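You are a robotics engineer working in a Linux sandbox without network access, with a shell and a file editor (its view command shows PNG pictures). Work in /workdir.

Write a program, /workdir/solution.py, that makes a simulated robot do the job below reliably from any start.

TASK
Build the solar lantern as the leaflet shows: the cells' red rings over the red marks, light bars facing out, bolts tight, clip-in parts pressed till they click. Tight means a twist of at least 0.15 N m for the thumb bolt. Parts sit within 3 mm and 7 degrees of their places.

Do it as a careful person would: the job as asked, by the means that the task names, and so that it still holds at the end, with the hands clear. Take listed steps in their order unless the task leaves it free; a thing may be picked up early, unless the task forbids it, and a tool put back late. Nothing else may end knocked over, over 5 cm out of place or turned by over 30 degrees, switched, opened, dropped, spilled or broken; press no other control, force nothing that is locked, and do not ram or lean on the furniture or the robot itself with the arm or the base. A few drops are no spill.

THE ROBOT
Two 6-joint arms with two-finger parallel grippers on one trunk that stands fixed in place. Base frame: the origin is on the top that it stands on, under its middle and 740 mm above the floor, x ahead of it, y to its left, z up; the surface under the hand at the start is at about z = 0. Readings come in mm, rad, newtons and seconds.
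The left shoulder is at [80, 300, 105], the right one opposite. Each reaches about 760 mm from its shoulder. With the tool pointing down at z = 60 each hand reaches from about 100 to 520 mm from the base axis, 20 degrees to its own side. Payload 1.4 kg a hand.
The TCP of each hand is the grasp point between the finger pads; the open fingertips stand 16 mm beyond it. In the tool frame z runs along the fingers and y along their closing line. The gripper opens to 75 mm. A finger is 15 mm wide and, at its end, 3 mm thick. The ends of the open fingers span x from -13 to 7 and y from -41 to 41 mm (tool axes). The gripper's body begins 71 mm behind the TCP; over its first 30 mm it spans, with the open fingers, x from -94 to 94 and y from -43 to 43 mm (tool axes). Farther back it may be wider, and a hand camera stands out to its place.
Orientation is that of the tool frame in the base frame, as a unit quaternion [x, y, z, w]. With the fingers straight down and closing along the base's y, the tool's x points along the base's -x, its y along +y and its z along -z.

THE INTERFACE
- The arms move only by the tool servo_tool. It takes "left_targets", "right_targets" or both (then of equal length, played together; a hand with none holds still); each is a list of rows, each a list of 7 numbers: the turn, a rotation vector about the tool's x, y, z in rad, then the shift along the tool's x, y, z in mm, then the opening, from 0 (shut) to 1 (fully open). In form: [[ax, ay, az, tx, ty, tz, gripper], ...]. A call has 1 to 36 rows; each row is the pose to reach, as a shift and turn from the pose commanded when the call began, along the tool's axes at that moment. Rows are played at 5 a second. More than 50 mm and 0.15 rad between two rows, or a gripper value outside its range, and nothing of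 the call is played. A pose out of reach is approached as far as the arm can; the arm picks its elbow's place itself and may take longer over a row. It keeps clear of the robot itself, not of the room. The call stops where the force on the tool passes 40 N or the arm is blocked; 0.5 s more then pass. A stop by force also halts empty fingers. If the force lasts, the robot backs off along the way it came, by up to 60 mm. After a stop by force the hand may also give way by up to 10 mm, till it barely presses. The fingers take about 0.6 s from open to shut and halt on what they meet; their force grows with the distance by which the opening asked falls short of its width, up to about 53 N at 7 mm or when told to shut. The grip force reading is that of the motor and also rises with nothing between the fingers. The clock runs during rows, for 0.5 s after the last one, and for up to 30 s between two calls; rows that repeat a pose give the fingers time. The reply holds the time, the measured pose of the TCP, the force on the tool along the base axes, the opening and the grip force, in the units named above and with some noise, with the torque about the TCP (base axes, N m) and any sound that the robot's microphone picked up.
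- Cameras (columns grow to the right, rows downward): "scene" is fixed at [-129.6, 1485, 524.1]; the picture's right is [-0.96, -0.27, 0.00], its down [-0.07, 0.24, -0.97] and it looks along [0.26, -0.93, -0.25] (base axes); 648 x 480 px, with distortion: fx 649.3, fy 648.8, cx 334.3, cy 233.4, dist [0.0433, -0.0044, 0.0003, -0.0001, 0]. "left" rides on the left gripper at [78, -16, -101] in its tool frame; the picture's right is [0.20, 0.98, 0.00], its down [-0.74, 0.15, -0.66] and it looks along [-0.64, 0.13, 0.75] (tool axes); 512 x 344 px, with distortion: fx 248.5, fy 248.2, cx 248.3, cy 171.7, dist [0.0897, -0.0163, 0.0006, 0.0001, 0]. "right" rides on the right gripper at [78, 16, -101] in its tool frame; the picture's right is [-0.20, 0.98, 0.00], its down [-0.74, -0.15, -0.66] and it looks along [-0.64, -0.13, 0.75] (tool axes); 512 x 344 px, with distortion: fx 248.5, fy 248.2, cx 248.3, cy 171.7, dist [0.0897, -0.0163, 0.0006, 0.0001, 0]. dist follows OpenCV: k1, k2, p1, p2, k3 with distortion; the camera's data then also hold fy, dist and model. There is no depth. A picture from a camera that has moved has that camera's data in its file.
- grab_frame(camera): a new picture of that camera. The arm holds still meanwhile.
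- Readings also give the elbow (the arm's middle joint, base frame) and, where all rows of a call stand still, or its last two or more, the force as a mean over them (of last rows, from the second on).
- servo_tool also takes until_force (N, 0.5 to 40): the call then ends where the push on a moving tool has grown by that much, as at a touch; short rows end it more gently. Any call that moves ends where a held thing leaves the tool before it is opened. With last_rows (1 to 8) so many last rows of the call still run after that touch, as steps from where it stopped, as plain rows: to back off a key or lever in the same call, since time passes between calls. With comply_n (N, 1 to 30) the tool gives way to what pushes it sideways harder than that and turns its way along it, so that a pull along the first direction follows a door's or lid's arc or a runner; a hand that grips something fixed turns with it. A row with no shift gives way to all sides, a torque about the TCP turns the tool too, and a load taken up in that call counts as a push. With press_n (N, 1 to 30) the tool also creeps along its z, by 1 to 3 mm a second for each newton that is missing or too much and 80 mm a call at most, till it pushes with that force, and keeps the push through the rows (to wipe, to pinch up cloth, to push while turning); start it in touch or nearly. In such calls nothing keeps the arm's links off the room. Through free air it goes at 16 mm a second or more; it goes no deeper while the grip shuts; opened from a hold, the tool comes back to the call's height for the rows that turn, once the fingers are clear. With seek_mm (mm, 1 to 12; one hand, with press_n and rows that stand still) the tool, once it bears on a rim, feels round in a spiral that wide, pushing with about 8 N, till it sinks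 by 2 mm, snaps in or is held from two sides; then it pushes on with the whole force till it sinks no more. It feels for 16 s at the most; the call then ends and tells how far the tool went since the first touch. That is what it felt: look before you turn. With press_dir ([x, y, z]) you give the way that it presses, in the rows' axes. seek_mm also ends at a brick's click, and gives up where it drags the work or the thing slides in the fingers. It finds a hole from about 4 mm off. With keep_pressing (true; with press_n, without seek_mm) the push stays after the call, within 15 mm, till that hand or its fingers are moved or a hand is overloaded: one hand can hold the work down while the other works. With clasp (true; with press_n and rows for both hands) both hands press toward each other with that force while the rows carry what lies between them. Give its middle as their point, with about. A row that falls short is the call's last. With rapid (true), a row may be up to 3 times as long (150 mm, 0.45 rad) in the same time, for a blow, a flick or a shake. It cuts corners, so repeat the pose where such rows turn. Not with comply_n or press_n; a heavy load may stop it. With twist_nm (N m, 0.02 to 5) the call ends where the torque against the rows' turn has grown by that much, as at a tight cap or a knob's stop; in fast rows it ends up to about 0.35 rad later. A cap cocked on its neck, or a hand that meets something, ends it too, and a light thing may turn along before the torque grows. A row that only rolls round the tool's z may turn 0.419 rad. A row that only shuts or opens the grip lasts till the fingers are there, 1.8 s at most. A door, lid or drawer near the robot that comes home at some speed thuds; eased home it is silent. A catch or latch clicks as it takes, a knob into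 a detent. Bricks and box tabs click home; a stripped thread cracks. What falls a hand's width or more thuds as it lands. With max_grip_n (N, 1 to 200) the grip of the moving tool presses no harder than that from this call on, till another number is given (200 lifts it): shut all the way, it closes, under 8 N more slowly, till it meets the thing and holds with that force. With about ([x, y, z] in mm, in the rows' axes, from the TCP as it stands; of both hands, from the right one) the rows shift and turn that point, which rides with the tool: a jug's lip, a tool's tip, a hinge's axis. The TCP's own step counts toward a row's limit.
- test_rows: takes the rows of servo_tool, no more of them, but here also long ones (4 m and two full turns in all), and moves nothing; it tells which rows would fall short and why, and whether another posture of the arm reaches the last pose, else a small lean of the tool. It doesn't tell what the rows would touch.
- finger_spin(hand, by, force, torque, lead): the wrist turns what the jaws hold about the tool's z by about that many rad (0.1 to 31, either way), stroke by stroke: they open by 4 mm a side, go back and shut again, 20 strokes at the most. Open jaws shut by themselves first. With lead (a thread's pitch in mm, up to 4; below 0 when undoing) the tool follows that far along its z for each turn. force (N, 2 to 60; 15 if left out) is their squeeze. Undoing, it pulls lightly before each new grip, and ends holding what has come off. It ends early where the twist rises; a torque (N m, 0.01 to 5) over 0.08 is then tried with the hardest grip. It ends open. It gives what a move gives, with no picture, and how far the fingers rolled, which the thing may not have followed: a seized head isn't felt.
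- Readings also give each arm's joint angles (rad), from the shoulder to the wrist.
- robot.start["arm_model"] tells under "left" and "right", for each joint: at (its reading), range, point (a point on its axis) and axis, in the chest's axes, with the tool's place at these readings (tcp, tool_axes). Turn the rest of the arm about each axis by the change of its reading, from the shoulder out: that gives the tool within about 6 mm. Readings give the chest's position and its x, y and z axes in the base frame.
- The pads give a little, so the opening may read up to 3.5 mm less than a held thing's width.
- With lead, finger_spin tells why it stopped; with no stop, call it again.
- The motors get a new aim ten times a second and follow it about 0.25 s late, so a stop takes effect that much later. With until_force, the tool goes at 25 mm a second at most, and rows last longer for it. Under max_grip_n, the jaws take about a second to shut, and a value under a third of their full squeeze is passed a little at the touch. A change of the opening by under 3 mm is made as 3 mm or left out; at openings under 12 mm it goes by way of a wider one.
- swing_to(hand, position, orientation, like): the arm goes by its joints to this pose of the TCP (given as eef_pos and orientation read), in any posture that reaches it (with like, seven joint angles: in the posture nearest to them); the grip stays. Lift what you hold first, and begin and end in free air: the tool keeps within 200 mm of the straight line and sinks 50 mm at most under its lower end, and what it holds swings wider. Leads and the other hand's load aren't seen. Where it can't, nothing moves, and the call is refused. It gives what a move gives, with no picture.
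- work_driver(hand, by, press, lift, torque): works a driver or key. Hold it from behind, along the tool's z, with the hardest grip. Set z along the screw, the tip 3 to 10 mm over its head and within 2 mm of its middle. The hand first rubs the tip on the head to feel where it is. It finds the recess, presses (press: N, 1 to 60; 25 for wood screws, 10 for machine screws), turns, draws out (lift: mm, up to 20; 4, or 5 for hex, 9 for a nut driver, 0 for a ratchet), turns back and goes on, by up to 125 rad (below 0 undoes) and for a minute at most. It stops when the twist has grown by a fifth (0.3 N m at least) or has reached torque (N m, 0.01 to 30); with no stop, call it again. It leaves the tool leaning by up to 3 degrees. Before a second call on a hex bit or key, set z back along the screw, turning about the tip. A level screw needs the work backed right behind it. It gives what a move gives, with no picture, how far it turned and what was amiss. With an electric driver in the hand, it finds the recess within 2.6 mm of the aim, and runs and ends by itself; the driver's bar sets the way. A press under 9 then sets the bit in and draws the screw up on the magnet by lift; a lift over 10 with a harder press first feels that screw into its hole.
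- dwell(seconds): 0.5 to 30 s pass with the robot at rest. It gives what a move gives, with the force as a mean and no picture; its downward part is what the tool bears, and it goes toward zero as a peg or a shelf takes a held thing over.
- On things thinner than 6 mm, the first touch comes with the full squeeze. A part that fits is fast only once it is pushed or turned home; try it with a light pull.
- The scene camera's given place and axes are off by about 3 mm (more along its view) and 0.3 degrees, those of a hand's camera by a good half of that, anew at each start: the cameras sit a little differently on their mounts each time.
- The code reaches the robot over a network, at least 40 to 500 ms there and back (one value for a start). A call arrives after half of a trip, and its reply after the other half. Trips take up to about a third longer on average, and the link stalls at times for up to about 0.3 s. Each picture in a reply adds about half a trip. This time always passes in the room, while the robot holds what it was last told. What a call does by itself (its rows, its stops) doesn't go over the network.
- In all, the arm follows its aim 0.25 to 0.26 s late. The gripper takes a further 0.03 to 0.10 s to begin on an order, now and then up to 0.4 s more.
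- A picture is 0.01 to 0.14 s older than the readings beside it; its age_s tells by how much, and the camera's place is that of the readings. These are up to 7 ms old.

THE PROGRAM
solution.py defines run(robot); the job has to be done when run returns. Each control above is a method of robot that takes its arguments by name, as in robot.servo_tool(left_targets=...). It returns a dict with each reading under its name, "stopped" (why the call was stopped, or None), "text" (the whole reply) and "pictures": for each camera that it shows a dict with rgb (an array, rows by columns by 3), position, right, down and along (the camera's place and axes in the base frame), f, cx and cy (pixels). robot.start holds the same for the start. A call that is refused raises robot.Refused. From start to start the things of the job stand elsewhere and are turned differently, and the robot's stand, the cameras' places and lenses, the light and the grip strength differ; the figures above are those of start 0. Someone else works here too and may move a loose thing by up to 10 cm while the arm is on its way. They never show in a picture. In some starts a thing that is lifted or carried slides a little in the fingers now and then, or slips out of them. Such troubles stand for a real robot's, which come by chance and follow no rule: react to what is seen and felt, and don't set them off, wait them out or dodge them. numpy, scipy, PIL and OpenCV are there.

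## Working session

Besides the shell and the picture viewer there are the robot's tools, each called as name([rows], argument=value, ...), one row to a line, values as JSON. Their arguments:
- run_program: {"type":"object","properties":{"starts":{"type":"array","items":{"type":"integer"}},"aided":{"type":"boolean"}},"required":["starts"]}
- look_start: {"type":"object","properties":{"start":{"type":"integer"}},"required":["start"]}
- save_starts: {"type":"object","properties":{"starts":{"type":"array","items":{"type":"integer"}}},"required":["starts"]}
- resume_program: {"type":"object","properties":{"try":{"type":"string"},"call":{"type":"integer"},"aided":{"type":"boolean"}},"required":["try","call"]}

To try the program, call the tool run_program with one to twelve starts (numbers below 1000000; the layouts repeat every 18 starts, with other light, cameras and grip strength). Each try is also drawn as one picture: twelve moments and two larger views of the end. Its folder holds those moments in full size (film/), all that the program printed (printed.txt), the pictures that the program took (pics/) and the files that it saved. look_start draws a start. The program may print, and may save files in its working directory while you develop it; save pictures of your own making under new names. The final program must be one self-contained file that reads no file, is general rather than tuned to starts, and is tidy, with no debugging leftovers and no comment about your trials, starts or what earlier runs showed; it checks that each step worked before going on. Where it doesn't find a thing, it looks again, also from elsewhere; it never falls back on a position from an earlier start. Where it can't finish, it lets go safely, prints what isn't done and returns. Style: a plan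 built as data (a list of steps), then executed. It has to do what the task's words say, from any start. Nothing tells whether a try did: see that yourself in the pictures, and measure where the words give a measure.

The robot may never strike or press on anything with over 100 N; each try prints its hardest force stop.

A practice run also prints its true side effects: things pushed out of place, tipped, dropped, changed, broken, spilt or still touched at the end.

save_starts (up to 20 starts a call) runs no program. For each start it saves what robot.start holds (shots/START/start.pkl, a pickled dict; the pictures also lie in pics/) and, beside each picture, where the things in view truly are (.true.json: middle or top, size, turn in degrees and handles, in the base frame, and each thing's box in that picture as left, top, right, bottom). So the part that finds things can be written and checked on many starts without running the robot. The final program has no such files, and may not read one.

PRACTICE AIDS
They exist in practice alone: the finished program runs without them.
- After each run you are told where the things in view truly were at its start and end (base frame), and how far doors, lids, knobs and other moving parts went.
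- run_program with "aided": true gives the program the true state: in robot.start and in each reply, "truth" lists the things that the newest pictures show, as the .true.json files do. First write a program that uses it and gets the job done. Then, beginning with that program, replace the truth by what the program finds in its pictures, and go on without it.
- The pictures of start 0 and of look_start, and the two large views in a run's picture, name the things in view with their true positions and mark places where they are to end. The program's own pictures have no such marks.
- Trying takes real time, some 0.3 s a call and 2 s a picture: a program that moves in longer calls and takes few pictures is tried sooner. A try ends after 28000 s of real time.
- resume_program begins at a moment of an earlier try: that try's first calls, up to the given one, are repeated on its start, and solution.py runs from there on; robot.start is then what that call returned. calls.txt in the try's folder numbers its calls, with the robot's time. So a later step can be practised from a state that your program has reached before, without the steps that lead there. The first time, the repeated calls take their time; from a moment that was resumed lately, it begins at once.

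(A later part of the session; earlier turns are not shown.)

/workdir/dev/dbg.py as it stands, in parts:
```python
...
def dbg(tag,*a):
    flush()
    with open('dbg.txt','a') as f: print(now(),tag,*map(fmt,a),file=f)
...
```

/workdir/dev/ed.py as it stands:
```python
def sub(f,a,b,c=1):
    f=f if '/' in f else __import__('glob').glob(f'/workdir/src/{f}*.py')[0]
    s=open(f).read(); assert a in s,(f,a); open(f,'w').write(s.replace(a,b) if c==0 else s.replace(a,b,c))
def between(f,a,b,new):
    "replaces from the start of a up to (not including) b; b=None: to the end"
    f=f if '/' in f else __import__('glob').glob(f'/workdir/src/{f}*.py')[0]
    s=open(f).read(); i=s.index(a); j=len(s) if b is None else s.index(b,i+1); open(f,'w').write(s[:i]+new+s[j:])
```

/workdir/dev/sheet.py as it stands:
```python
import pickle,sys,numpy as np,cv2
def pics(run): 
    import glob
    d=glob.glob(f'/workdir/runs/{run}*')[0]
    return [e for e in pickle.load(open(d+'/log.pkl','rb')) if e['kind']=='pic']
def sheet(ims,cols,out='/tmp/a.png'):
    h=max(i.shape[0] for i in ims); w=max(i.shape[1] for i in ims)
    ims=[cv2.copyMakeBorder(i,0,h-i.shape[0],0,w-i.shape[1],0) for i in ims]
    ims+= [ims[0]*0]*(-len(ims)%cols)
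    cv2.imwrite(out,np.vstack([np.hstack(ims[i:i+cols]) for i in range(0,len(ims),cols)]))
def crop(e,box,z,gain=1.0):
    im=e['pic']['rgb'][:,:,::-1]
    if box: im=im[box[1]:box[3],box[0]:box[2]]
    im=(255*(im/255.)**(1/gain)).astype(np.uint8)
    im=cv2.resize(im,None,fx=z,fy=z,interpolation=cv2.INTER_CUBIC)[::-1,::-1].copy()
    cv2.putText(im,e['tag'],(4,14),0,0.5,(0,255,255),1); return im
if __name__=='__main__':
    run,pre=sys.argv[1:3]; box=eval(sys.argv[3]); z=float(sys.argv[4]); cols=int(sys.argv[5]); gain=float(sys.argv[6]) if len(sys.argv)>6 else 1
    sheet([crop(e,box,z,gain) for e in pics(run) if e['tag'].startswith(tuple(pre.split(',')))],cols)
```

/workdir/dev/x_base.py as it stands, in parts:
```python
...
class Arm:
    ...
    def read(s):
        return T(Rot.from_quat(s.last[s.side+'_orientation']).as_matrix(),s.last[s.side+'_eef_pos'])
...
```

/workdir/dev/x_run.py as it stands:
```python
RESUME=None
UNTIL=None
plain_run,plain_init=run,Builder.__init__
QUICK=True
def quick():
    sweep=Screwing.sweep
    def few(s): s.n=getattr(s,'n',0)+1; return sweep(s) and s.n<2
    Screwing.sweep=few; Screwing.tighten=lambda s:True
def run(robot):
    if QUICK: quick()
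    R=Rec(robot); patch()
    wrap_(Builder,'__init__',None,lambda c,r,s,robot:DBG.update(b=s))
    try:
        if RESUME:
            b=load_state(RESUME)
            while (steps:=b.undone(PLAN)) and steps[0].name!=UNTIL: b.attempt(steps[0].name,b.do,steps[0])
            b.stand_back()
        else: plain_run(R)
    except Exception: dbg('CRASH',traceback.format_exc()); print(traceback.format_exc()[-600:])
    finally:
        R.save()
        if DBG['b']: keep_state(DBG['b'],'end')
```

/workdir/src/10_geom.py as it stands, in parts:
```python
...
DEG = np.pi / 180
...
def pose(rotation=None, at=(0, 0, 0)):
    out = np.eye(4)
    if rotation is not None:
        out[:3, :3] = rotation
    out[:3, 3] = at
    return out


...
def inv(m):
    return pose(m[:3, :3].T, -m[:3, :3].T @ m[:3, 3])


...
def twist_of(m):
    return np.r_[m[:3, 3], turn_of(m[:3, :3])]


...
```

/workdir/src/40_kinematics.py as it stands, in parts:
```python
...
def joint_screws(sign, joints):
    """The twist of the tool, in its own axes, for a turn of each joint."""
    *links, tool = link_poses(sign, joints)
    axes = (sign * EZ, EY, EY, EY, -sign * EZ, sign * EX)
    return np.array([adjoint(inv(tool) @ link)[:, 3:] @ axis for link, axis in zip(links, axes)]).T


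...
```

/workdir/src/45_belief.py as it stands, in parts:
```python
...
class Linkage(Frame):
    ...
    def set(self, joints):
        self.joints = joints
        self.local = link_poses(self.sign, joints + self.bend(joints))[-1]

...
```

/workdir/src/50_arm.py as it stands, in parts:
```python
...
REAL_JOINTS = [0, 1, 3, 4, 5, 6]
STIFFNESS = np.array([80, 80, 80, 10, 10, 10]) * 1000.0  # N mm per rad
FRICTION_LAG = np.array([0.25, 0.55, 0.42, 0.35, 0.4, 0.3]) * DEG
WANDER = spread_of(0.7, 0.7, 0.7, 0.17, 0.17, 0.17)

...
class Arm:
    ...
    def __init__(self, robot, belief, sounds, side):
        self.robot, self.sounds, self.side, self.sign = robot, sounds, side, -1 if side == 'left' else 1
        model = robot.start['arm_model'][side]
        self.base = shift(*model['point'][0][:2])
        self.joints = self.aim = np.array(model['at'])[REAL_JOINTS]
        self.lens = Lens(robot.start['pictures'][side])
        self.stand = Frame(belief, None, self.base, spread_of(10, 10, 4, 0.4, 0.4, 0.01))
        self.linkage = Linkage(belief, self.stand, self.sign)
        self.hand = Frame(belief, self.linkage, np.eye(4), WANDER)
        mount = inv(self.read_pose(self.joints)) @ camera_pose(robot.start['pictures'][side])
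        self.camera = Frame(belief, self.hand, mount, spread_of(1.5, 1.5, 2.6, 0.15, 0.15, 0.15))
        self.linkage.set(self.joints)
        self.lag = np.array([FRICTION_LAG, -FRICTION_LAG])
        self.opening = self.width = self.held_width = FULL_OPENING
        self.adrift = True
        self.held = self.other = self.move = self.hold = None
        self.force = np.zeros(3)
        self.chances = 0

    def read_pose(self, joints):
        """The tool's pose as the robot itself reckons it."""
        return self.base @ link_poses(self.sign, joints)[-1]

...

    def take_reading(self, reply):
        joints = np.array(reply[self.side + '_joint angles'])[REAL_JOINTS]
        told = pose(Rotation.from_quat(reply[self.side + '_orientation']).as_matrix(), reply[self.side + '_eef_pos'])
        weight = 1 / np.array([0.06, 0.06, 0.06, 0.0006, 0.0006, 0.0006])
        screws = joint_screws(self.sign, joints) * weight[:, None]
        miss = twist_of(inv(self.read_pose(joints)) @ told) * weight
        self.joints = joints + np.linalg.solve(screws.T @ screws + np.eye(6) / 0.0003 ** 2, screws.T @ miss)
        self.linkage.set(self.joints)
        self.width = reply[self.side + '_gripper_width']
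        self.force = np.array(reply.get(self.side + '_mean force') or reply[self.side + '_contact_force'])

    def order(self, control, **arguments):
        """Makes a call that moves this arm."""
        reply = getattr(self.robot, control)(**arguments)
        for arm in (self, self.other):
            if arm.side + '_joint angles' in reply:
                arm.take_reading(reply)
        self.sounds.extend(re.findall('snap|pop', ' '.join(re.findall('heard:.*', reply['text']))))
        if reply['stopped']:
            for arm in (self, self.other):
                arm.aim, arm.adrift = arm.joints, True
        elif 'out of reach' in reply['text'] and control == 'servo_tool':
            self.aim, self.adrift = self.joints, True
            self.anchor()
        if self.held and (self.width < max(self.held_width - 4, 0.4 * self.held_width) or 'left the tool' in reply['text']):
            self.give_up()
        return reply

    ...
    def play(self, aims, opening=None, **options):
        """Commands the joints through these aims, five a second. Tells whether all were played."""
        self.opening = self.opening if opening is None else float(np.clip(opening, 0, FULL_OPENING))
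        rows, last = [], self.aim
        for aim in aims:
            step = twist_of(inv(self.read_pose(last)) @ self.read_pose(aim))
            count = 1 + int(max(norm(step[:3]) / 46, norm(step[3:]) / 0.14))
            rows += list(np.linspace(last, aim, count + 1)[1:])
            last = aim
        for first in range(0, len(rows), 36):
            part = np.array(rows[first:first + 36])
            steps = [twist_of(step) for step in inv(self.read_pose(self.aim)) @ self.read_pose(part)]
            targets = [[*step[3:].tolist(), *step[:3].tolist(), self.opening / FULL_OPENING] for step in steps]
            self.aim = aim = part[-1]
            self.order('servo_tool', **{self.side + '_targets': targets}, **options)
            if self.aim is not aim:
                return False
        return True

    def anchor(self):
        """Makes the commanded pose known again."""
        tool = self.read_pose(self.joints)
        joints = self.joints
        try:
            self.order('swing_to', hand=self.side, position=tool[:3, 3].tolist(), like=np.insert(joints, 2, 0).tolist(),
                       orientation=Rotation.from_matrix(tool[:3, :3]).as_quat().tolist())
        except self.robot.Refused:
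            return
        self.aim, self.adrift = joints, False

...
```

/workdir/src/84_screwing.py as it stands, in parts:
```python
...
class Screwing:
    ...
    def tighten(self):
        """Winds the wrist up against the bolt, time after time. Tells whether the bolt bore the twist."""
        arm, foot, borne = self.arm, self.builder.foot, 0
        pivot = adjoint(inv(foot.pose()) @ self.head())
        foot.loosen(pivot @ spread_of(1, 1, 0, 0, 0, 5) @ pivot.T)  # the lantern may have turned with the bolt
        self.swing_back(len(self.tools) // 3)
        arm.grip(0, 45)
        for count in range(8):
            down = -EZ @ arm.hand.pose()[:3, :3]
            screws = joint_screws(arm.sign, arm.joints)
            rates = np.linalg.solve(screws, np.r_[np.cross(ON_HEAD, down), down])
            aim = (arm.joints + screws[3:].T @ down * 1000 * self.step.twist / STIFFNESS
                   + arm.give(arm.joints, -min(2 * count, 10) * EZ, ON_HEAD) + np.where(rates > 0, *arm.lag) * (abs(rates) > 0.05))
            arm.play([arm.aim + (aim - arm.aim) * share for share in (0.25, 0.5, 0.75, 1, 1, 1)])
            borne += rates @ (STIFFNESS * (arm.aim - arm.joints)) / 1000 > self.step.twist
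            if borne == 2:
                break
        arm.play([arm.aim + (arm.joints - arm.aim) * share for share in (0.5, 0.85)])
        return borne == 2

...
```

```bash
cd /workdir && cat src/75_hands.py && grep -n "\.aim\b\|\.lag\b\|FRICTION_LAG\|take_reading\|\.order(" src/6*.py src/7[08]*.py src/8[05]*.py dev/dbg.py dev/x_run.py dev/dry.py dev/all.py
```

```text
# ---------------------------------------------------------------- taking and placing

SQUEEZE = {'globe': 20}
CREEP, SLIDE = spread_of(0.2, 0.05, 0.2, 0.1, 0.3, 0.1), spread_of(4, 0.2, 4, 0.5, 8, 0.5)
IN_GRIP = np.diag(1 / np.array([np.inf, 0.3, np.inf, 1 * DEG, np.inf, 1 * DEG]) ** 2)


class Hands(Bench):
    def root_of(self, thing):
        return self.root_of(thing.parent) if isinstance(thing.parent, Thing) else thing

    def lift_of(self, part):
        """How far a part has to rise to be well clear of what it sits in."""
        own = self.family(part)
        around = Room(None, [(each.shape, each.pose()) for each in self.family(self.root_of(part)) if each not in own])
        heights = np.arange(0, 150, 3.0)
        gaps = around.gaps(carried(raised(part.pose(), heights), skin_balls(part.shape, UPRIGHT)))
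        return 22 + heights[gaps < 2].max(initial=0)

    def pick_of(self, part):
        return Pick(self.room(*self.family(part)), part.kind, part.pose(), self.lift_of(part), part.tried)

    def check_on(self, view, part):
        """Makes sure by a picture that a loose part is where it was, unless a search has just found it at its old place."""
        root = self.root_of(part)
        root.loosen(level_doubt(root.pose(), 0.5, 0.05, 0.05, 0.5))
        below = own = self.see_lying(view, root) or 0
        if root is not part:
            own = self.eyes.observe(view, part, 0.4, 4 * IN_SEAT)
            own = (0.35 if own is None else own) + 0.12 * (below > 0.5)
        missing = root if 0 < below < 0.35 else part
        if own < 0.42 and (missing.last_seen is None or norm(missing.last_seen - missing.middle()) > 4):
            self.lose(missing)
            raise Setback(f'the {part.kind} is not where it was')
        if part.kind != 'foot' and self.read_details([view], part):
            raise Setback(f'the {part.kind} lies the other way round')

    def take(self, part, move):
        """Grips a part, then lifts it or has the other hand let go of it."""
        arm, pick = move.arm, move.pick
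        giver = arm.other if arm.other.held is part else None
        grasp = inv(part.pose()) @ pick.tool
        part.tried.append(move)
        if not self.travel(arm, arm.joints_for(backed(pick.tool, move.back)), pick.opening):
            raise Setback(f'no way to the {part.kind}')
        if giver:
            self.eyes.observe(self.snap(arm), part, 0.38)
        else:
            self.check_on(self.snap(arm), part)
        tool, lift = part.pose() @ grasp, self.lift_of(part)
        if not (self.reach_in(part, move, tool) and self.close_on(part, move)):
            arm.slide_to(backed(tool, move.back), 10)
            if not giver and len(part.tried) % 2:
                part.loosen(4 * IN_SEAT)
                self.check_on(self.snap(arm), part)
            elif not giver:
                self.lose(part)
            raise Setback(f'the fingers did not get hold of the {part.kind}')
        holder, seat = part.parent, part.local
        part.hang_on(arm.hand)
        part.last_seen = None
        self.align(part, arm, move.hold, grasp)
        arm.held, arm.held_width, arm.move, arm.hold, arm.chances = part, arm.width, move, inv(part.local), 2
        if giver:
            self.let_go(giver, giver.move.width + 8, giver.move.back)
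            self.park(giver)
        else:
            arm.slide_to(raised(arm.hand.pose(), lift), 10)
        view = self.snap(arm)
        self.see_held(view, part)
        if isinstance(holder, Thing) and holder.kind in SEATS and self.came_along(view, holder, part.pose() @ inv(seat)):
            arm.slide_to(raised(arm.hand.pose(), -lift), 3, free=False)
            part.put(holder, seat, IN_SEAT)
            holder.loosen(level_doubt(holder.pose(), 3, 0.05, 0.05, 3))
            self.let_go(arm, pick.opening, move.back)
            raise Setback(f'the {holder.kind} came up with the {part.kind}')

    def came_along(self, view, holder, place):
        """Whether a picture shows a holder at some place in the air rather than on the bench."""
        stays, old = self.eyes.fit(view, holder)[1], holder.local
        if stays is None or stays > 0.68:
            return False
        holder.local = place
        hangs = self.eyes.fit(view, holder, spread_of(3, 3, 6, 4, 4, 3))[1] or 0
        holder.local = old
        return hangs > max(stays + 0.1, 0.45)

    def reach_in(self, part, move, tool):
        """Takes the open fingers to a pose, and onto what a flat part lies on. Tells whether nothing was in their way."""
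        arm = move.arm
        arm.slide_to(backed(tool, move.back - 6))
        arm.slide_to(backed(tool, 5), 10)
        for most in (9, 5.5):
            miss = apply(inv(backed(tool, 5)), arm.hand.pose()[:3, 3])
            if norm(np.minimum(miss, (np.inf, np.inf, 0))) > most:
                return False
            arm.home_on(backed(tool, 5), 1.0, 1)
        beneath = self.room(part) if part.kind in FACES else Room(None, [])
        if beneath.gaps(carried(tool[None], [(0, side * move.width / 2, TIP, 2.5) for side in (-1, 1)]))[0] < 0:
            tool = raised(tool, -2)
        arm.slide_to(tool, 3, free=False)
        arm.home_on(tool, 1.4, 1)
        return True

    @staticmethod
    def close_on(part, move):
        """Shuts the fingers, and opens them again unless they halt at the part's width."""
        arm = move.arm
        arm.settle()
        arm.grip(0, SQUEEZE.get(part.kind, 200))
        if -min(4.5, 0.7 * move.width) < arm.width - move.width < 2:
            return True
        arm.grip(move.pick.opening)
        return False

    def align(self, part, arm, hold, grasp):
        """The fingers centre a part and turn its faces their way."""
        wanted = inv(hold) @ nearest_twin(part.kind, inv(hold), inv(grasp))
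        to_part = adjoint(inv(part.local))
        part.loosen(to_part @ spread_of(0.8, 4, 0.8, 8, 1.5, 5) @ to_part.T)
        to_tool = adjoint(wanted)
        self.belief.learn(part, arm.hand, wanted, to_tool.T @ IN_GRIP @ to_tool)

    @staticmethod
    def grip_of(arm):
        """A hand's grasp as it is now."""
        arm.hold = inv(arm.held.local)
        return Grasps(*[np.array([value]) for value in (arm.hold, EZ, arm.move.width, arm.move.back, 0.0)])

    def plan_held(self, arm, place):
        return plan_move([arm], self.grip_of(arm), None, place)

    def hand_over(self, giver, takes, place=None):
        """Has the other hand take a held part by one of some grasps. Gives that hand's move, or None."""
        part, taker = giver.held, giver.other
        for _, joints in meetings(self.room(part), giver, part.kind, self.grip_of(giver), takes)[:4]:
            self.park(taker)
            if not self.travel(giver, joints):
                continue
            points = apply(part.pose(), spread_over(part.shape.skin, 30))
            second = self.view_of(taker, points, pitch=20, unlike=[giver.camera.pose()[:3, 3]], facing=part.facing())
            self.see_held(self.snap(giver), part, second)
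            room, balls = self.room(part), giver.balls(giver.joints, giver.move.width + 8)
            balls = np.vstack([balls, carried(giver.hand.pose(), hand_balls(giver.sign, giver.width))])
            balls[:, 3] += np.where(np.arange(len(balls)) < len(LINK_BALLS), LINKS_APART + 20, 1.5)
            room.scene.append((Balls(balls), UPRIGHT))
            pick = Pick(room, part.kind, part.pose(), 0, part.tried)
            pick.extras = pick.extras[:1]
            move = plan_move([taker], grasps_of(part.kind) if place else takes, pick, place)
            if move:
                self.take(part, move)
                return move
        return None

    def see_held(self, view, part, second=None):
        """Follows a held part, which may have slid between the fingers; the other hand may give a second view."""
        to_part = adjoint(inv(part.local))
        part.loosen(to_part @ CREEP @ to_part.T)
        slide = to_part @ SLIDE @ to_part.T
        if (self.eyes.observe(view, part, 0.39, slide) or 0) > 0.45:
            turns = np.diag((1, 1, 1, 2, 2, 2))
            unseen = turns @ self.eyes.slack(part, view.camera(), 3, 2) @ turns
            slide = 2 * slide @ np.linalg.solve(unseen + slide, unseen)
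        if second:
            self.eyes.observe(second, part, 0.38, 0.5 * slide)

    def see_lying(self, view, thing):
        """Follows a thing on the bench, which may have been nudged."""
        return self.eyes.observe(view, thing, 0.42, level_doubt(thing.pose(), 5, 0.05, 0.05, 4))

    @staticmethod
    def push(arm, force, point, rows=6):
        """Winds the arm up to press down with a force at a point in the tool's frame, then lets off."""
        start, wound = arm.aim, arm.give(arm.joints, -force * EZ, point)
        arm.play([start + wound * share for share in (*np.linspace(0, 1, rows + 1)[1:], 1, 1)])
        arm.play([arm.aim + (arm.joints - arm.aim) * share for share in (0.25, 0.48, 0.66, 0.78, 0.85)])

    @staticmethod
    def let_go(arm, opening, back):
        arm.held = None
        arm.play([arm.aim + (arm.joints - arm.aim) * 0.7])
        arm.grip(opening)
        if arm.width < opening - 2.5:  # the fingers press on something beside them
            arm.grip(max(arm.width - 1.5, arm.held_width + 2))
        arm.slide_to(backed(arm.hand.pose(), back), 10)

    def plan_touch(self, point):
        return min((plan_poke(self.room(), arm, point) for arm in self.arms), key=lambda plan: plan[0])

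    def poke(self, point, force):
        """Presses down on a point with the shut fingers' ends."""
        cost, arm, tool, tip = self.plan_touch(point)
        if cost == np.inf or not self.travel(arm, arm.joints_for(raised(tool, 14)), 0):
            return
        arm.slide_to(raised(tool, 4), 4)
        arm.home_on(raised(tool, 4), 0.7)
        arm.slide_to(raised(tool, -6), 2, free=False)
        self.push(arm, force, tip)
        arm.slide_to(raised(arm.hand.pose(), 16), 8)
dev/dry.py:8:        s.joints=s.aim=np.array(path[-1]); s.linkage.set(s.joints); return True
dev/all.py:36:        else: [a.take_reading(r) for a in A.values()]
```

```bash
cd /workdir && cat dev/dbg.py && cat dev/x_run.py && cat dev/ed.py
```

```text
import pickle,os,io,time,zlib,traceback
np.set_printoptions(precision=1,suppress=True,linewidth=200)
DBG={'n':0,'robot':None,'t0':time.time(),'seen':[],'b':None,'mute':0,'truth':{}}
def fmt(x):
    if isinstance(x,np.ndarray): return str(x).replace('  ',' ').replace('[ ','[')
    if isinstance(x,(float,np.floating)): return f'{x:.2f}'
    if isinstance(x,(list,tuple)) and not hasattr(x,'_fields'): return '['+' '.join(map(fmt,x))+']'
    if isinstance(x,Move):
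        f=lambda o:f'lean {np.degrees(np.arccos(min(1,-o.tool[2,2]))):.0f} x{o.extra:.0f} o{o.opening:.0f} c{o.cost:.1f}' if o else '-'
        return f'{x.arm.side} c{x.cost:.1f} w{x.width:.0f} | {f(x.pick)} | {f(x.place)}'
    if isinstance(x,Thing): return x.kind
    if isinstance(x,Arm): return x.side
    return str(x)
def twd(m): t=twist_of(m); return np.r_[t[:3],t[3:]/DEG]
def now(): return DBG['robot'].count+DBG['n'] if DBG['robot'] else 0
def dbg(tag,*a):
    flush()
    with open('dbg.txt','a') as f: print(now(),tag,*map(fmt,a),file=f)
def flush():
    seen,DBG['seen']=DBG['seen'],[]; b=DBG['b']
    for view in dict.fromkeys(s[0] for s in seen):
        own=[s for s in seen if s[0] is view]; things=[s[1] for s in own]; os.makedirs('ov',exist_ok=True)
        pickle.dump(dict(arm=view.arm.side,cam=own[-1][4],width=view.width,hand=own[-1][5],other=view.other_hand_state,pic=view.call,
            things=[(t.kind,p,t in things,None) for t,p in own[-1][6]],doubts=[(s[1].kind,s[7],s[8]) for s in own],
            lens=(view.picture.focal,view.picture.centre,view.picture.dist),last=own[-1][9]),open(f'ov/{view.call:04d}_{view.arm.side[0]}_{now()-view.call}.pkl','wb'))
        with open('dbg.txt','a') as f: print(view.call,'see',view.arm.side[0],'; '.join(f"{s[1].kind} {fmt(s[2])}"+(f" {fmt(s[3])}" if s[3] is not None and (norm(s[3][:3])>0.9 or norm(s[3][3:])>1.5) else '') for s in own),file=f)
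class Rec:
    "logs every call"
    def __init__(s,robot): s.r=robot; s.start=robot.start; s.Refused=robot.Refused; s.log=[]; s.count=0; DBG['robot']=s; s.note(robot.start)
    def note(s,r):
        if r.get('truth'): DBG['truth']=r['truth']
    def __getattr__(s,name):
        if name.startswith('__'): raise AttributeError(name)
        f=getattr(s.r,name)
        def g(**kw):
            flush(); s.count+=1
            try: r=f(**kw)
            except s.Refused as e: s.log.append((now(),name,kw,{'refused':str(e)})); dbg('REFUSED',name,e); raise
            s.log.append((now(),name,kw,{k:v for k,v in r.items() if k!='pictures'})); s.note(r)
            x=[l for l in r['text'].split('\n') if l and not l.startswith(('time','left_','right_','chest','stops so far')) and 'joints allow' not in l]
            if x and name!='grab_frame': dbg('#',' | '.join(x)[:300])
            return r
        return g
    def save(s): flush(); pickle.dump(s.log,open('log.pkl','wb'))
class Pk(pickle.Pickler):
    def persistent_id(s,o):
        if isinstance(o,Rec): return ('robot',0)
        if isinstance(o,type) and globals().get(o.__name__) is o and o.__module__==Rec.__module__: return ('g',o.__name__)
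        if isinstance(o,Shape):
            for k,v in SHAPES.items():
                if v is o: return ('shape',k)
        if isinstance(o,Looks):
            for k,v in LOOKS.items():
                if v is o: return ('looks',k)
        if isinstance(o,np.ndarray) and o.shape==GRID_SIZE: return ('none',0)
class Upk(pickle.Unpickler):
    def persistent_load(s,p): return DBG['robot'] if p[0]=='robot' else globals()[p[1]] if p[0]=='g' else SHAPES[p[1]] if p[0]=='shape' else LOOKS[p[1]] if p[0]=='looks' else None
def keep_state(b,tag):
    os.makedirs('st',exist_ok=True); f=io.BytesIO(); Pk(f).dump(b); open(f'st/{now():04d}.pkl','wb').write(zlib.compress(f.getvalue(),1))
    dbg('STATE',tag,f"t={time.time()-DBG['t0']:.0f} cpu={time.process_time():.0f} mb={__import__('resource').getrusage(0).ru_maxrss//1024}")
def load_state(path):
    DBG['n']=int(os.path.basename(path)[:4]); b=DBG['b']=Upk(io.BytesIO(zlib.decompress(open(path,'rb').read()))).load()
    b.foot.shape=foot_shape(b.marks); vars(b).setdefault('setbacks',Counter()); vars(b).setdefault('begun',{}); vars(b).setdefault('sounds',[]); [vars(a).setdefault('sounds',b.sounds) for a in b.arms]
    return b
def wrap_(owner,name,pre=None,post=None,mute=False):
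    f=getattr(owner,name); static=isinstance(vars(owner).get(name),staticmethod)
    def g(*a,**k):
        c=pre and pre(*a,**k); DBG['mute']+=mute
        try: r=f(*a,**k)
        finally: DBG['mute']-=mute
        if post: post(c,r,*a,**k)
        return r
    setattr(owner,name,staticmethod(g) if static else g)
def true_of(thing):
    "truth beside belief, relative to the true foot"
    b=DBG['b']; T=DBG['truth']; key={'bolt':'thumb bolt'}.get(thing.kind,thing.kind)
    xs=[x for x in T if key in x['name'].split() or x['name'].endswith(key)]; xs=[x for x in xs if x['name'].endswith('rack')==thing.kind.endswith('rack')]
    if not xs: return 'no truth'
    x=min(xs,key=lambda x:norm(np.array(x['centre'])-thing.middle())); f=[x for x in T if x['name'].endswith('foot')]
    out=f"true {x['centre']} yaw {x['yaw']} tilt {x.get('tilt')} (belief {fmt(thing.middle())} {yaw_of(thing.pose()):.0f})"
    if f and thing is not b.foot: out+=f" on foot {fmt(apply(inv(shift(*f[0]['centre'][:2])@rot_z(f[0]['yaw'])),x['centre']))}"
    return out
def patch():
    def view_post(c,r,s,arm,data): s.call=now(); s.other_hand_state=arm.other.hand.pose(),arm.other.width
    wrap_(View,'__init__',None,view_post)
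    def ob_pre(s,view,thing,*a,**k): cam=view.camera(); return inv(cam)@thing.pose(),s.belief.doubt(thing,view.arm.camera)
    def ob_post(c,r,s,view,thing,*a,**k):
        if r is None or DBG['mute']: return
        cam=view.camera(); mid=shift(*thing.shape.middle)
        DBG['seen'].append((view,thing,r,twd(inv(c[0]@mid)@inv(cam)@thing.pose()@mid),cam,view.arm.hand.pose(),[(t,t.pose()) for t in s.things if t.known or t is thing],c[0],c[1],thing.pose()))
    wrap_(Eyes,'observe',ob_pre,ob_post)
    wrap_(Setback,'__init__',lambda s,*a:dbg('SETBACK',*a)); wrap_(Trouble,'__init__',lambda s,*a:dbg('TROUBLE',*a))
    wrap_(Bench,'find',None,lambda c,r,s,v,t,anyhow:(r or len(v)>5) and dbg('find',t,r,true_of(t) if r else '',t.pose()[2,:3] if r and anyhow else '') ,mute=True)
    wrap_(Eyes,'reconsider',mute=True)
    wrap_(Bench,'locate',lambda s,t:dbg('LOCATE',t,t.last_seen,true_of(t)))
    wrap_(Bench,'read_details',None,lambda c,r,s,v,t:(r or t.kind in('deck','cell','bar','foot') and abs(t.lead)<0.1) and dbg('lead',t,t.lead,r,s.marks if t.kind=='foot' else ''))
    wrap_(Bench,'travel',None,lambda c,r,s,arm,*a,**k:r or dbg('NO TRAVEL',arm))
    wrap_(Bench,'view_of',None,lambda c,r,s,arm,*a,**k:r or dbg('no view',arm))
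    wrap_(Builder,'attempt',lambda s,name,*a:keep_state(s,'before '+name))
    wrap_(Builder,'relay',lambda s,p,st,direct:dbg('relay',p,direct),lambda c,r,*a,**k:r or dbg('NO RELAY'))
    wrap_(Hands,'hand_over',lambda s,g,t,place=None:dbg('hand over',g,len(t.cost),place is not None),lambda c,r,*a:r or dbg('NO HANDOVER'))
    wrap_(Builder,'shove',None,lambda c,r,s,p:(r or p.kind!='foot') and dbg('shove',p,r))
    wrap_(Builder,'plan_giving',None,lambda c,r,*a:dbg('giving',r))
    wrap_(Builder,'put_aside',lambda s,arm:dbg('put aside',arm,arm.held))
    wrap_(Builder,'lay_down',lambda s,m:dbg('lay down',m,m.place.tool[:3,3]))
    wrap_(Hands,'take',lambda s,p,m:dbg('take',p,m,true_of(p)),lambda c,r,s,p,m:dbg('held',f'w {m.arm.width:.1f}',true_of(p)))
    wrap_(Hands,'push',lambda arm,f,*a:arm.hand.pose(),lambda c,r,arm,f,*a:dbg('push',f,arm.hand.pose()[:3,3]-c[:3,3]))
    wrap_(Hands,'poke',lambda s,p,f:dbg('poke',f))
    wrap_(Fitting,'learn_height',lambda s,h:s.part.local,lambda c,r,s,h:dbg('felt',twd(inv(c)@s.part.local)))
    wrap_(Fitting,'insert',lambda s:dbg('insert','doubt',s.doubt()))
    wrap_(Fitting,'lower',None,lambda c,r,s,aside,low:dbg('peck',np.array(aside),'->',twd(inv(s.goal())@s.part.pose()),'lowest',float(low)))
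    wrap_(Fitting,'release',lambda s:dbg('release',twd(inv(s.goal())@s.part.pose())),lambda c,r,s:s.clicked() and dbg('clicked'))
    wrap_(Fitting,'misfit',None,lambda c,r,s:dbg('misfit',r,'click' if s.clicked() else '',true_of(s.part)))
    wrap_(Screwing,'__init__',None,lambda c,r,s,*a:dbg('screw',s.arm,len(s.tools),f'lean {np.degrees(np.arccos(-s.tools[0][2,2])):.0f}'))
    wrap_(Screwing,'sweep',None,lambda c,r,s:dbg('sweep',r,f'w {s.arm.width:.1f} head {s.head()[2,3]:.1f}',true_of(s.bolt).split('(')[0]))
    wrap_(Screwing,'tighten',None,lambda c,r,s:dbg('tighten',r))
RESUME=None
UNTIL=None
plain_run,plain_init=run,Builder.__init__
QUICK=True
def quick():
    sweep=Screwing.sweep
    def few(s): s.n=getattr(s,'n',0)+1; return sweep(s) and s.n<2
    Screwing.sweep=few; Screwing.tighten=lambda s:True
def run(robot):
    if QUICK: quick()
    R=Rec(robot); patch()
    wrap_(Builder,'__init__',None,lambda c,r,s,robot:DBG.update(b=s))
    try:
        if RESUME:
            b=load_state(RESUME)
            while (steps:=b.undone(PLAN)) and steps[0].name!=UNTIL: b.attempt(steps[0].name,b.do,steps[0])
            b.stand_back()
        else: plain_run(R)
    except Exception: dbg('CRASH',traceback.format_exc()); print(traceback.format_exc()[-600:])
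    finally:
        R.save()
        if DBG['b']: keep_state(DBG['b'],'end')
def sub(f,a,b,c=1):
    f=f if '/' in f else __import__('glob').glob(f'/workdir/src/{f}*.py')[0]
    s=open(f).read(); assert a in s,(f,a); open(f,'w').write(s.replace(a,b) if c==0 else s.replace(a,b,c))
def between(f,a,b,new):
    "replaces from the start of a up to (not including) b; b=None: to the end"
    f=f if '/' in f else __import__('glob').glob(f'/workdir/src/{f}*.py')[0]
    s=open(f).read(); i=s.index(a); j=len(s) if b is None else s.index(b,i+1); open(f,'w').write(s[:i]+new+s[j:])
```

```bash
cd /workdir && python3 - <<'EOF'
exec(open('dev/ed.py').read())
sub('50',"FRICTION_LAG = np.array([0.25, 0.55, 0.42, 0.35, 0.4, 0.3]) * DEG\n","FRICTION_LAG = np.array([0.39, 0.55, 0.42, 0.35, 0.4, 0.3]) * DEG\nPLAY = np.array([0.14, 0, 0, 0, 0, 0]) * DEG  # the arm's weight holds the other joints at one end of theirs\n")
sub('50',"self.joints = self.aim = np.array(model['at'])[REAL_JOINTS]","self.joints = self.motors = self.aim = np.array(model['at'])[REAL_JOINTS]")
between('50',"    def take_reading(","        self.width = reply[",'''    def trail(self, aims, motors):
        """The motors went by some aims to these angles. Where one turned back, its joint stood still across its play."""
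        path = [self.motors]
        for aim in aims:
            path.append(np.clip(path[-1], aim - self.lag[0] + PLAY, aim - self.lag[1] - PLAY))
        travel = np.cumsum(np.abs(np.diff(path, axis=0, prepend=path[:1])), 0) + 1e-9
        for self.motors in path + (motors - path[-1]) * travel / travel[-1]:
            self.joints = np.clip(self.joints, self.motors - PLAY, self.motors + PLAY)
        self.linkage.set(self.joints)

    def take_reading(self, reply, aims=()):
        angles = np.array(reply[self.side + '_joint angles'])[REAL_JOINTS]
        told = pose(Rotation.from_quat(reply[self.side + '_orientation']).as_matrix(), reply[self.side + '_eef_pos'])
        weight = 1 / np.array([0.06, 0.06, 0.06, 0.0006, 0.0006, 0.0006])
        screws = joint_screws(self.sign, angles) * weight[:, None]
        miss = twist_of(inv(self.read_pose(angles)) @ told) * weight
        self.trail(aims, angles + np.linalg.solve(screws.T @ screws + np.eye(6) / 0.0003 ** 2, screws.T @ miss))
''')
sub('50',"        for self.motors in path + (motors - path[-1]) * travel / travel[-1]:\n            self.joints = np.clip(self.joints, self.motors - PLAY, self.motors + PLAY)\n","        for angles in path + (motors - path[-1]) * travel / travel[-1]:\n            self.joints = np.clip(self.joints, angles - PLAY, angles + PLAY)\n        self.motors = motors\n")
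sub('50',"def order(self, control, **arguments):","def order(self, control, aims=(), **arguments):")
sub('50',"                arm.take_reading(reply)\n","                arm.take_reading(reply, aims if arm is self and not reply['stopped'] else ())\n")
sub('50',"arm.aim, arm.adrift = arm.joints, True","arm.aim, arm.adrift = arm.motors, True")
sub('50',"self.aim, self.adrift = self.joints, True","self.aim, self.adrift = self.motors, True")
sub('50',"self.order('servo_tool', **{","self.order('servo_tool', part, **{")
sub('50',"        tool = self.read_pose(self.joints)\n        joints = self.joints\n","        joints, tool = self.motors, self.read_pose(self.motors)\n")
sub('84',"STIFFNESS * (arm.aim - arm.joints)) / 1000","STIFFNESS * (arm.aim - arm.motors)) / 1000")
sub('dev/dbg.py',"[vars(a).setdefault('sounds',b.sounds) for a in b.arms]","[(vars(a).setdefault('sounds',b.sounds),vars(a).setdefault('motors',a.joints)) for a in b.arms]")
EOF
sed -n 20,45p dev/all.py; cat dev/dry.py | head -30; grep -n "\.joints = " src/*.py
```

```text
    P=np.vstack(P) if P else np.zeros((0,2))
    if box is None: box=(0,0,512,290) if only is None or not len(P) else np.r_[np.maximum(P.min(0)-15,0),np.minimum(P.max(0)+15,pic.size)].astype(int)
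    if z>50: z=min(z/(box[2]-box[0]),0.75*z/(box[3]-box[1]))
    im=(255*(pic.rgb[box[1]:box[3],box[0]:box[2],::-1]/255)**(1/gain)).astype(np.uint8)
    im=cv2.resize(im,None,fx=z,fy=z,interpolation=cv2.INTER_CUBIC)
    for p in P:
        q=(p-box[:2]+0.5)*z-0.5
        cv2.circle(im,tuple(int(v) for v in np.rint(q*16)),9,(255,0,255),-1,cv2.LINE_AA,4)
    im=im[::-1,::-1].copy(); cv2.putText(im,tag,(4,14),0,0.5,(0,255,255),1); return im
class Stub: pass
def rundir(run):
    a,_,b=str(run).partition(':'); return sorted(glob.glob(f'/workdir/runs/{int(a):03d}_start{b or "*"}'))[-1]
def replay_survey(s):
    log=survey_log(s); R=Stub(); R.start=log[0][2]; B=Belief(); A={k:Arm(R,B,[],k) for k in('left','right')}; views=[]; A['left'].other,A['right'].other=A['right'],A['left']
    for n,k,r in log[1:]:
        if n=='grab_frame': views.append(View(A[k['camera']],r['pictures'][k['camera']]))
        else: [a.take_reading(r) for a in A.values()]
    return log,B,A,views
def compare(view,things,t,size=200,tag=''):
    "real crop beside rendered crop"
    pic=view.picture; cam=view.camera(); P=pic.project(apply(inv(cam)@t.pose(),t.shape.skin)); c=(P.min(0)+P.max(0))/2; h=(P.max(0)-P.min(0)).max()/2+6
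    g=np.linspace(h,-h,size); px=np.stack(np.meshgrid(g,g),-1)+c
    real=lookup(pic.rgb,px,cv2.INTER_CUBIC); col=trace(view.scene(t,things),cam[:3,3],pic.rays(px)@cam[:3,:3].T)[1].reshape(size,size,3)
    im=np.clip(np.vstack([real,col])[...,::-1],0,255).astype(np.uint8).copy(); cv2.putText(im,tag,(2,12),0,0.45,(0,255,255),1); return im
def draw_map(C,things,tag='',z=3):
    C.distance(np.zeros((1,3))); h=C.heights
"""plans a whole build offline: python3 dev/dry.py layouts... [j=jitter seed]"""
exec(open('/workdir/dev/all.py').read())
LOG=[]
def note(*a): LOG.append(' '.join(map(fmt,a)))
def mock():
    def follow(s,path,opening=None,free=True,**o):
        if opening is not None: s.opening=opening; s.width=s.width if s.held else opening
        s.joints=s.aim=np.array(path[-1]); s.linkage.set(s.joints); return True
    Arm.follow=follow; Arm.play=lambda *a,**k:True; Arm.home_on=lambda *a,**k:None; Arm.anchor=lambda s:None
    def grip(s,o,f=200): s.opening=s.width=o
    Arm.grip=grip
    def close_on(part,move): move.arm.width=move.width; move.arm.opening=0; return True
    Hands.close_on=staticmethod(close_on)
    Bench.snap=lambda s,arm:'view'; Eyes.observe=lambda *a,**k:0.8
    for c,n in ((Builder,'see_lantern'),(Hands,'see_held'),(Hands,'check_on'),(Hands,'see_lying'),(Hands,'came_along'),(Bench,'read_details'),(Fitting,'feel'),(Screwing,'look')): setattr(c,n,lambda *a,**k:False)
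    def secure(s):
        if s.step.clip and s.move.place.extra>0.7*s.step.clip:
            c=s.builder.plan_touch(apply(s.part.pose(),s.part.shape.high*EZ))[0]
            if c==np.inf: note('NO POKE',s.step.name)
        s.part.put(s.host,s.seat,IN_SEAT)
    Fitting.secure=secure; Fitting.doubt=lambda s:0.5; Fitting.astray=lambda s:False
    def lower(s,aside,lowest): s.arm.slide_to(s.tool(max(s.move.place.extra,0))); return 0
    Fitting.lower=lower; Fitting.hover=lambda s:s.lower(0,0)
    Screwing.sweep=lambda s:False; Screwing.tighten=lambda s:True
    def locate(s,t):
        t.lay(t.pose(),1,1); return True
    Bench.locate=locate
    wrap_(Bench,'travel',None,lambda c,r,s,arm,*a,**k:r or note('NO TRAVEL',arm))
    wrap_(Bench,'view_of',None,lambda c,r,s,arm,*a,**k:r or note('noview',arm))
    wrap_(Hands,'take',lambda s,p,m:note(f'{p.kind[:5]}:{m.arm.side[0]}{m.cost:.0f}'))
src/45_belief.py:109:        self.joints = self.settled = np.zeros(6)
src/45_belief.py:123:        self.joints = joints
src/50_arm.py:28:        self.joints = self.motors = self.aim = np.array(model['at'])[REAL_JOINTS]
src/50_arm.py:83:            self.joints = np.clip(self.joints, angles - PLAY, angles + PLAY)
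src/55_eyes.py:55:        self.arm, self.picture, self.width, self.joints = arm, Picture(data), arm.width, arm.joints
```

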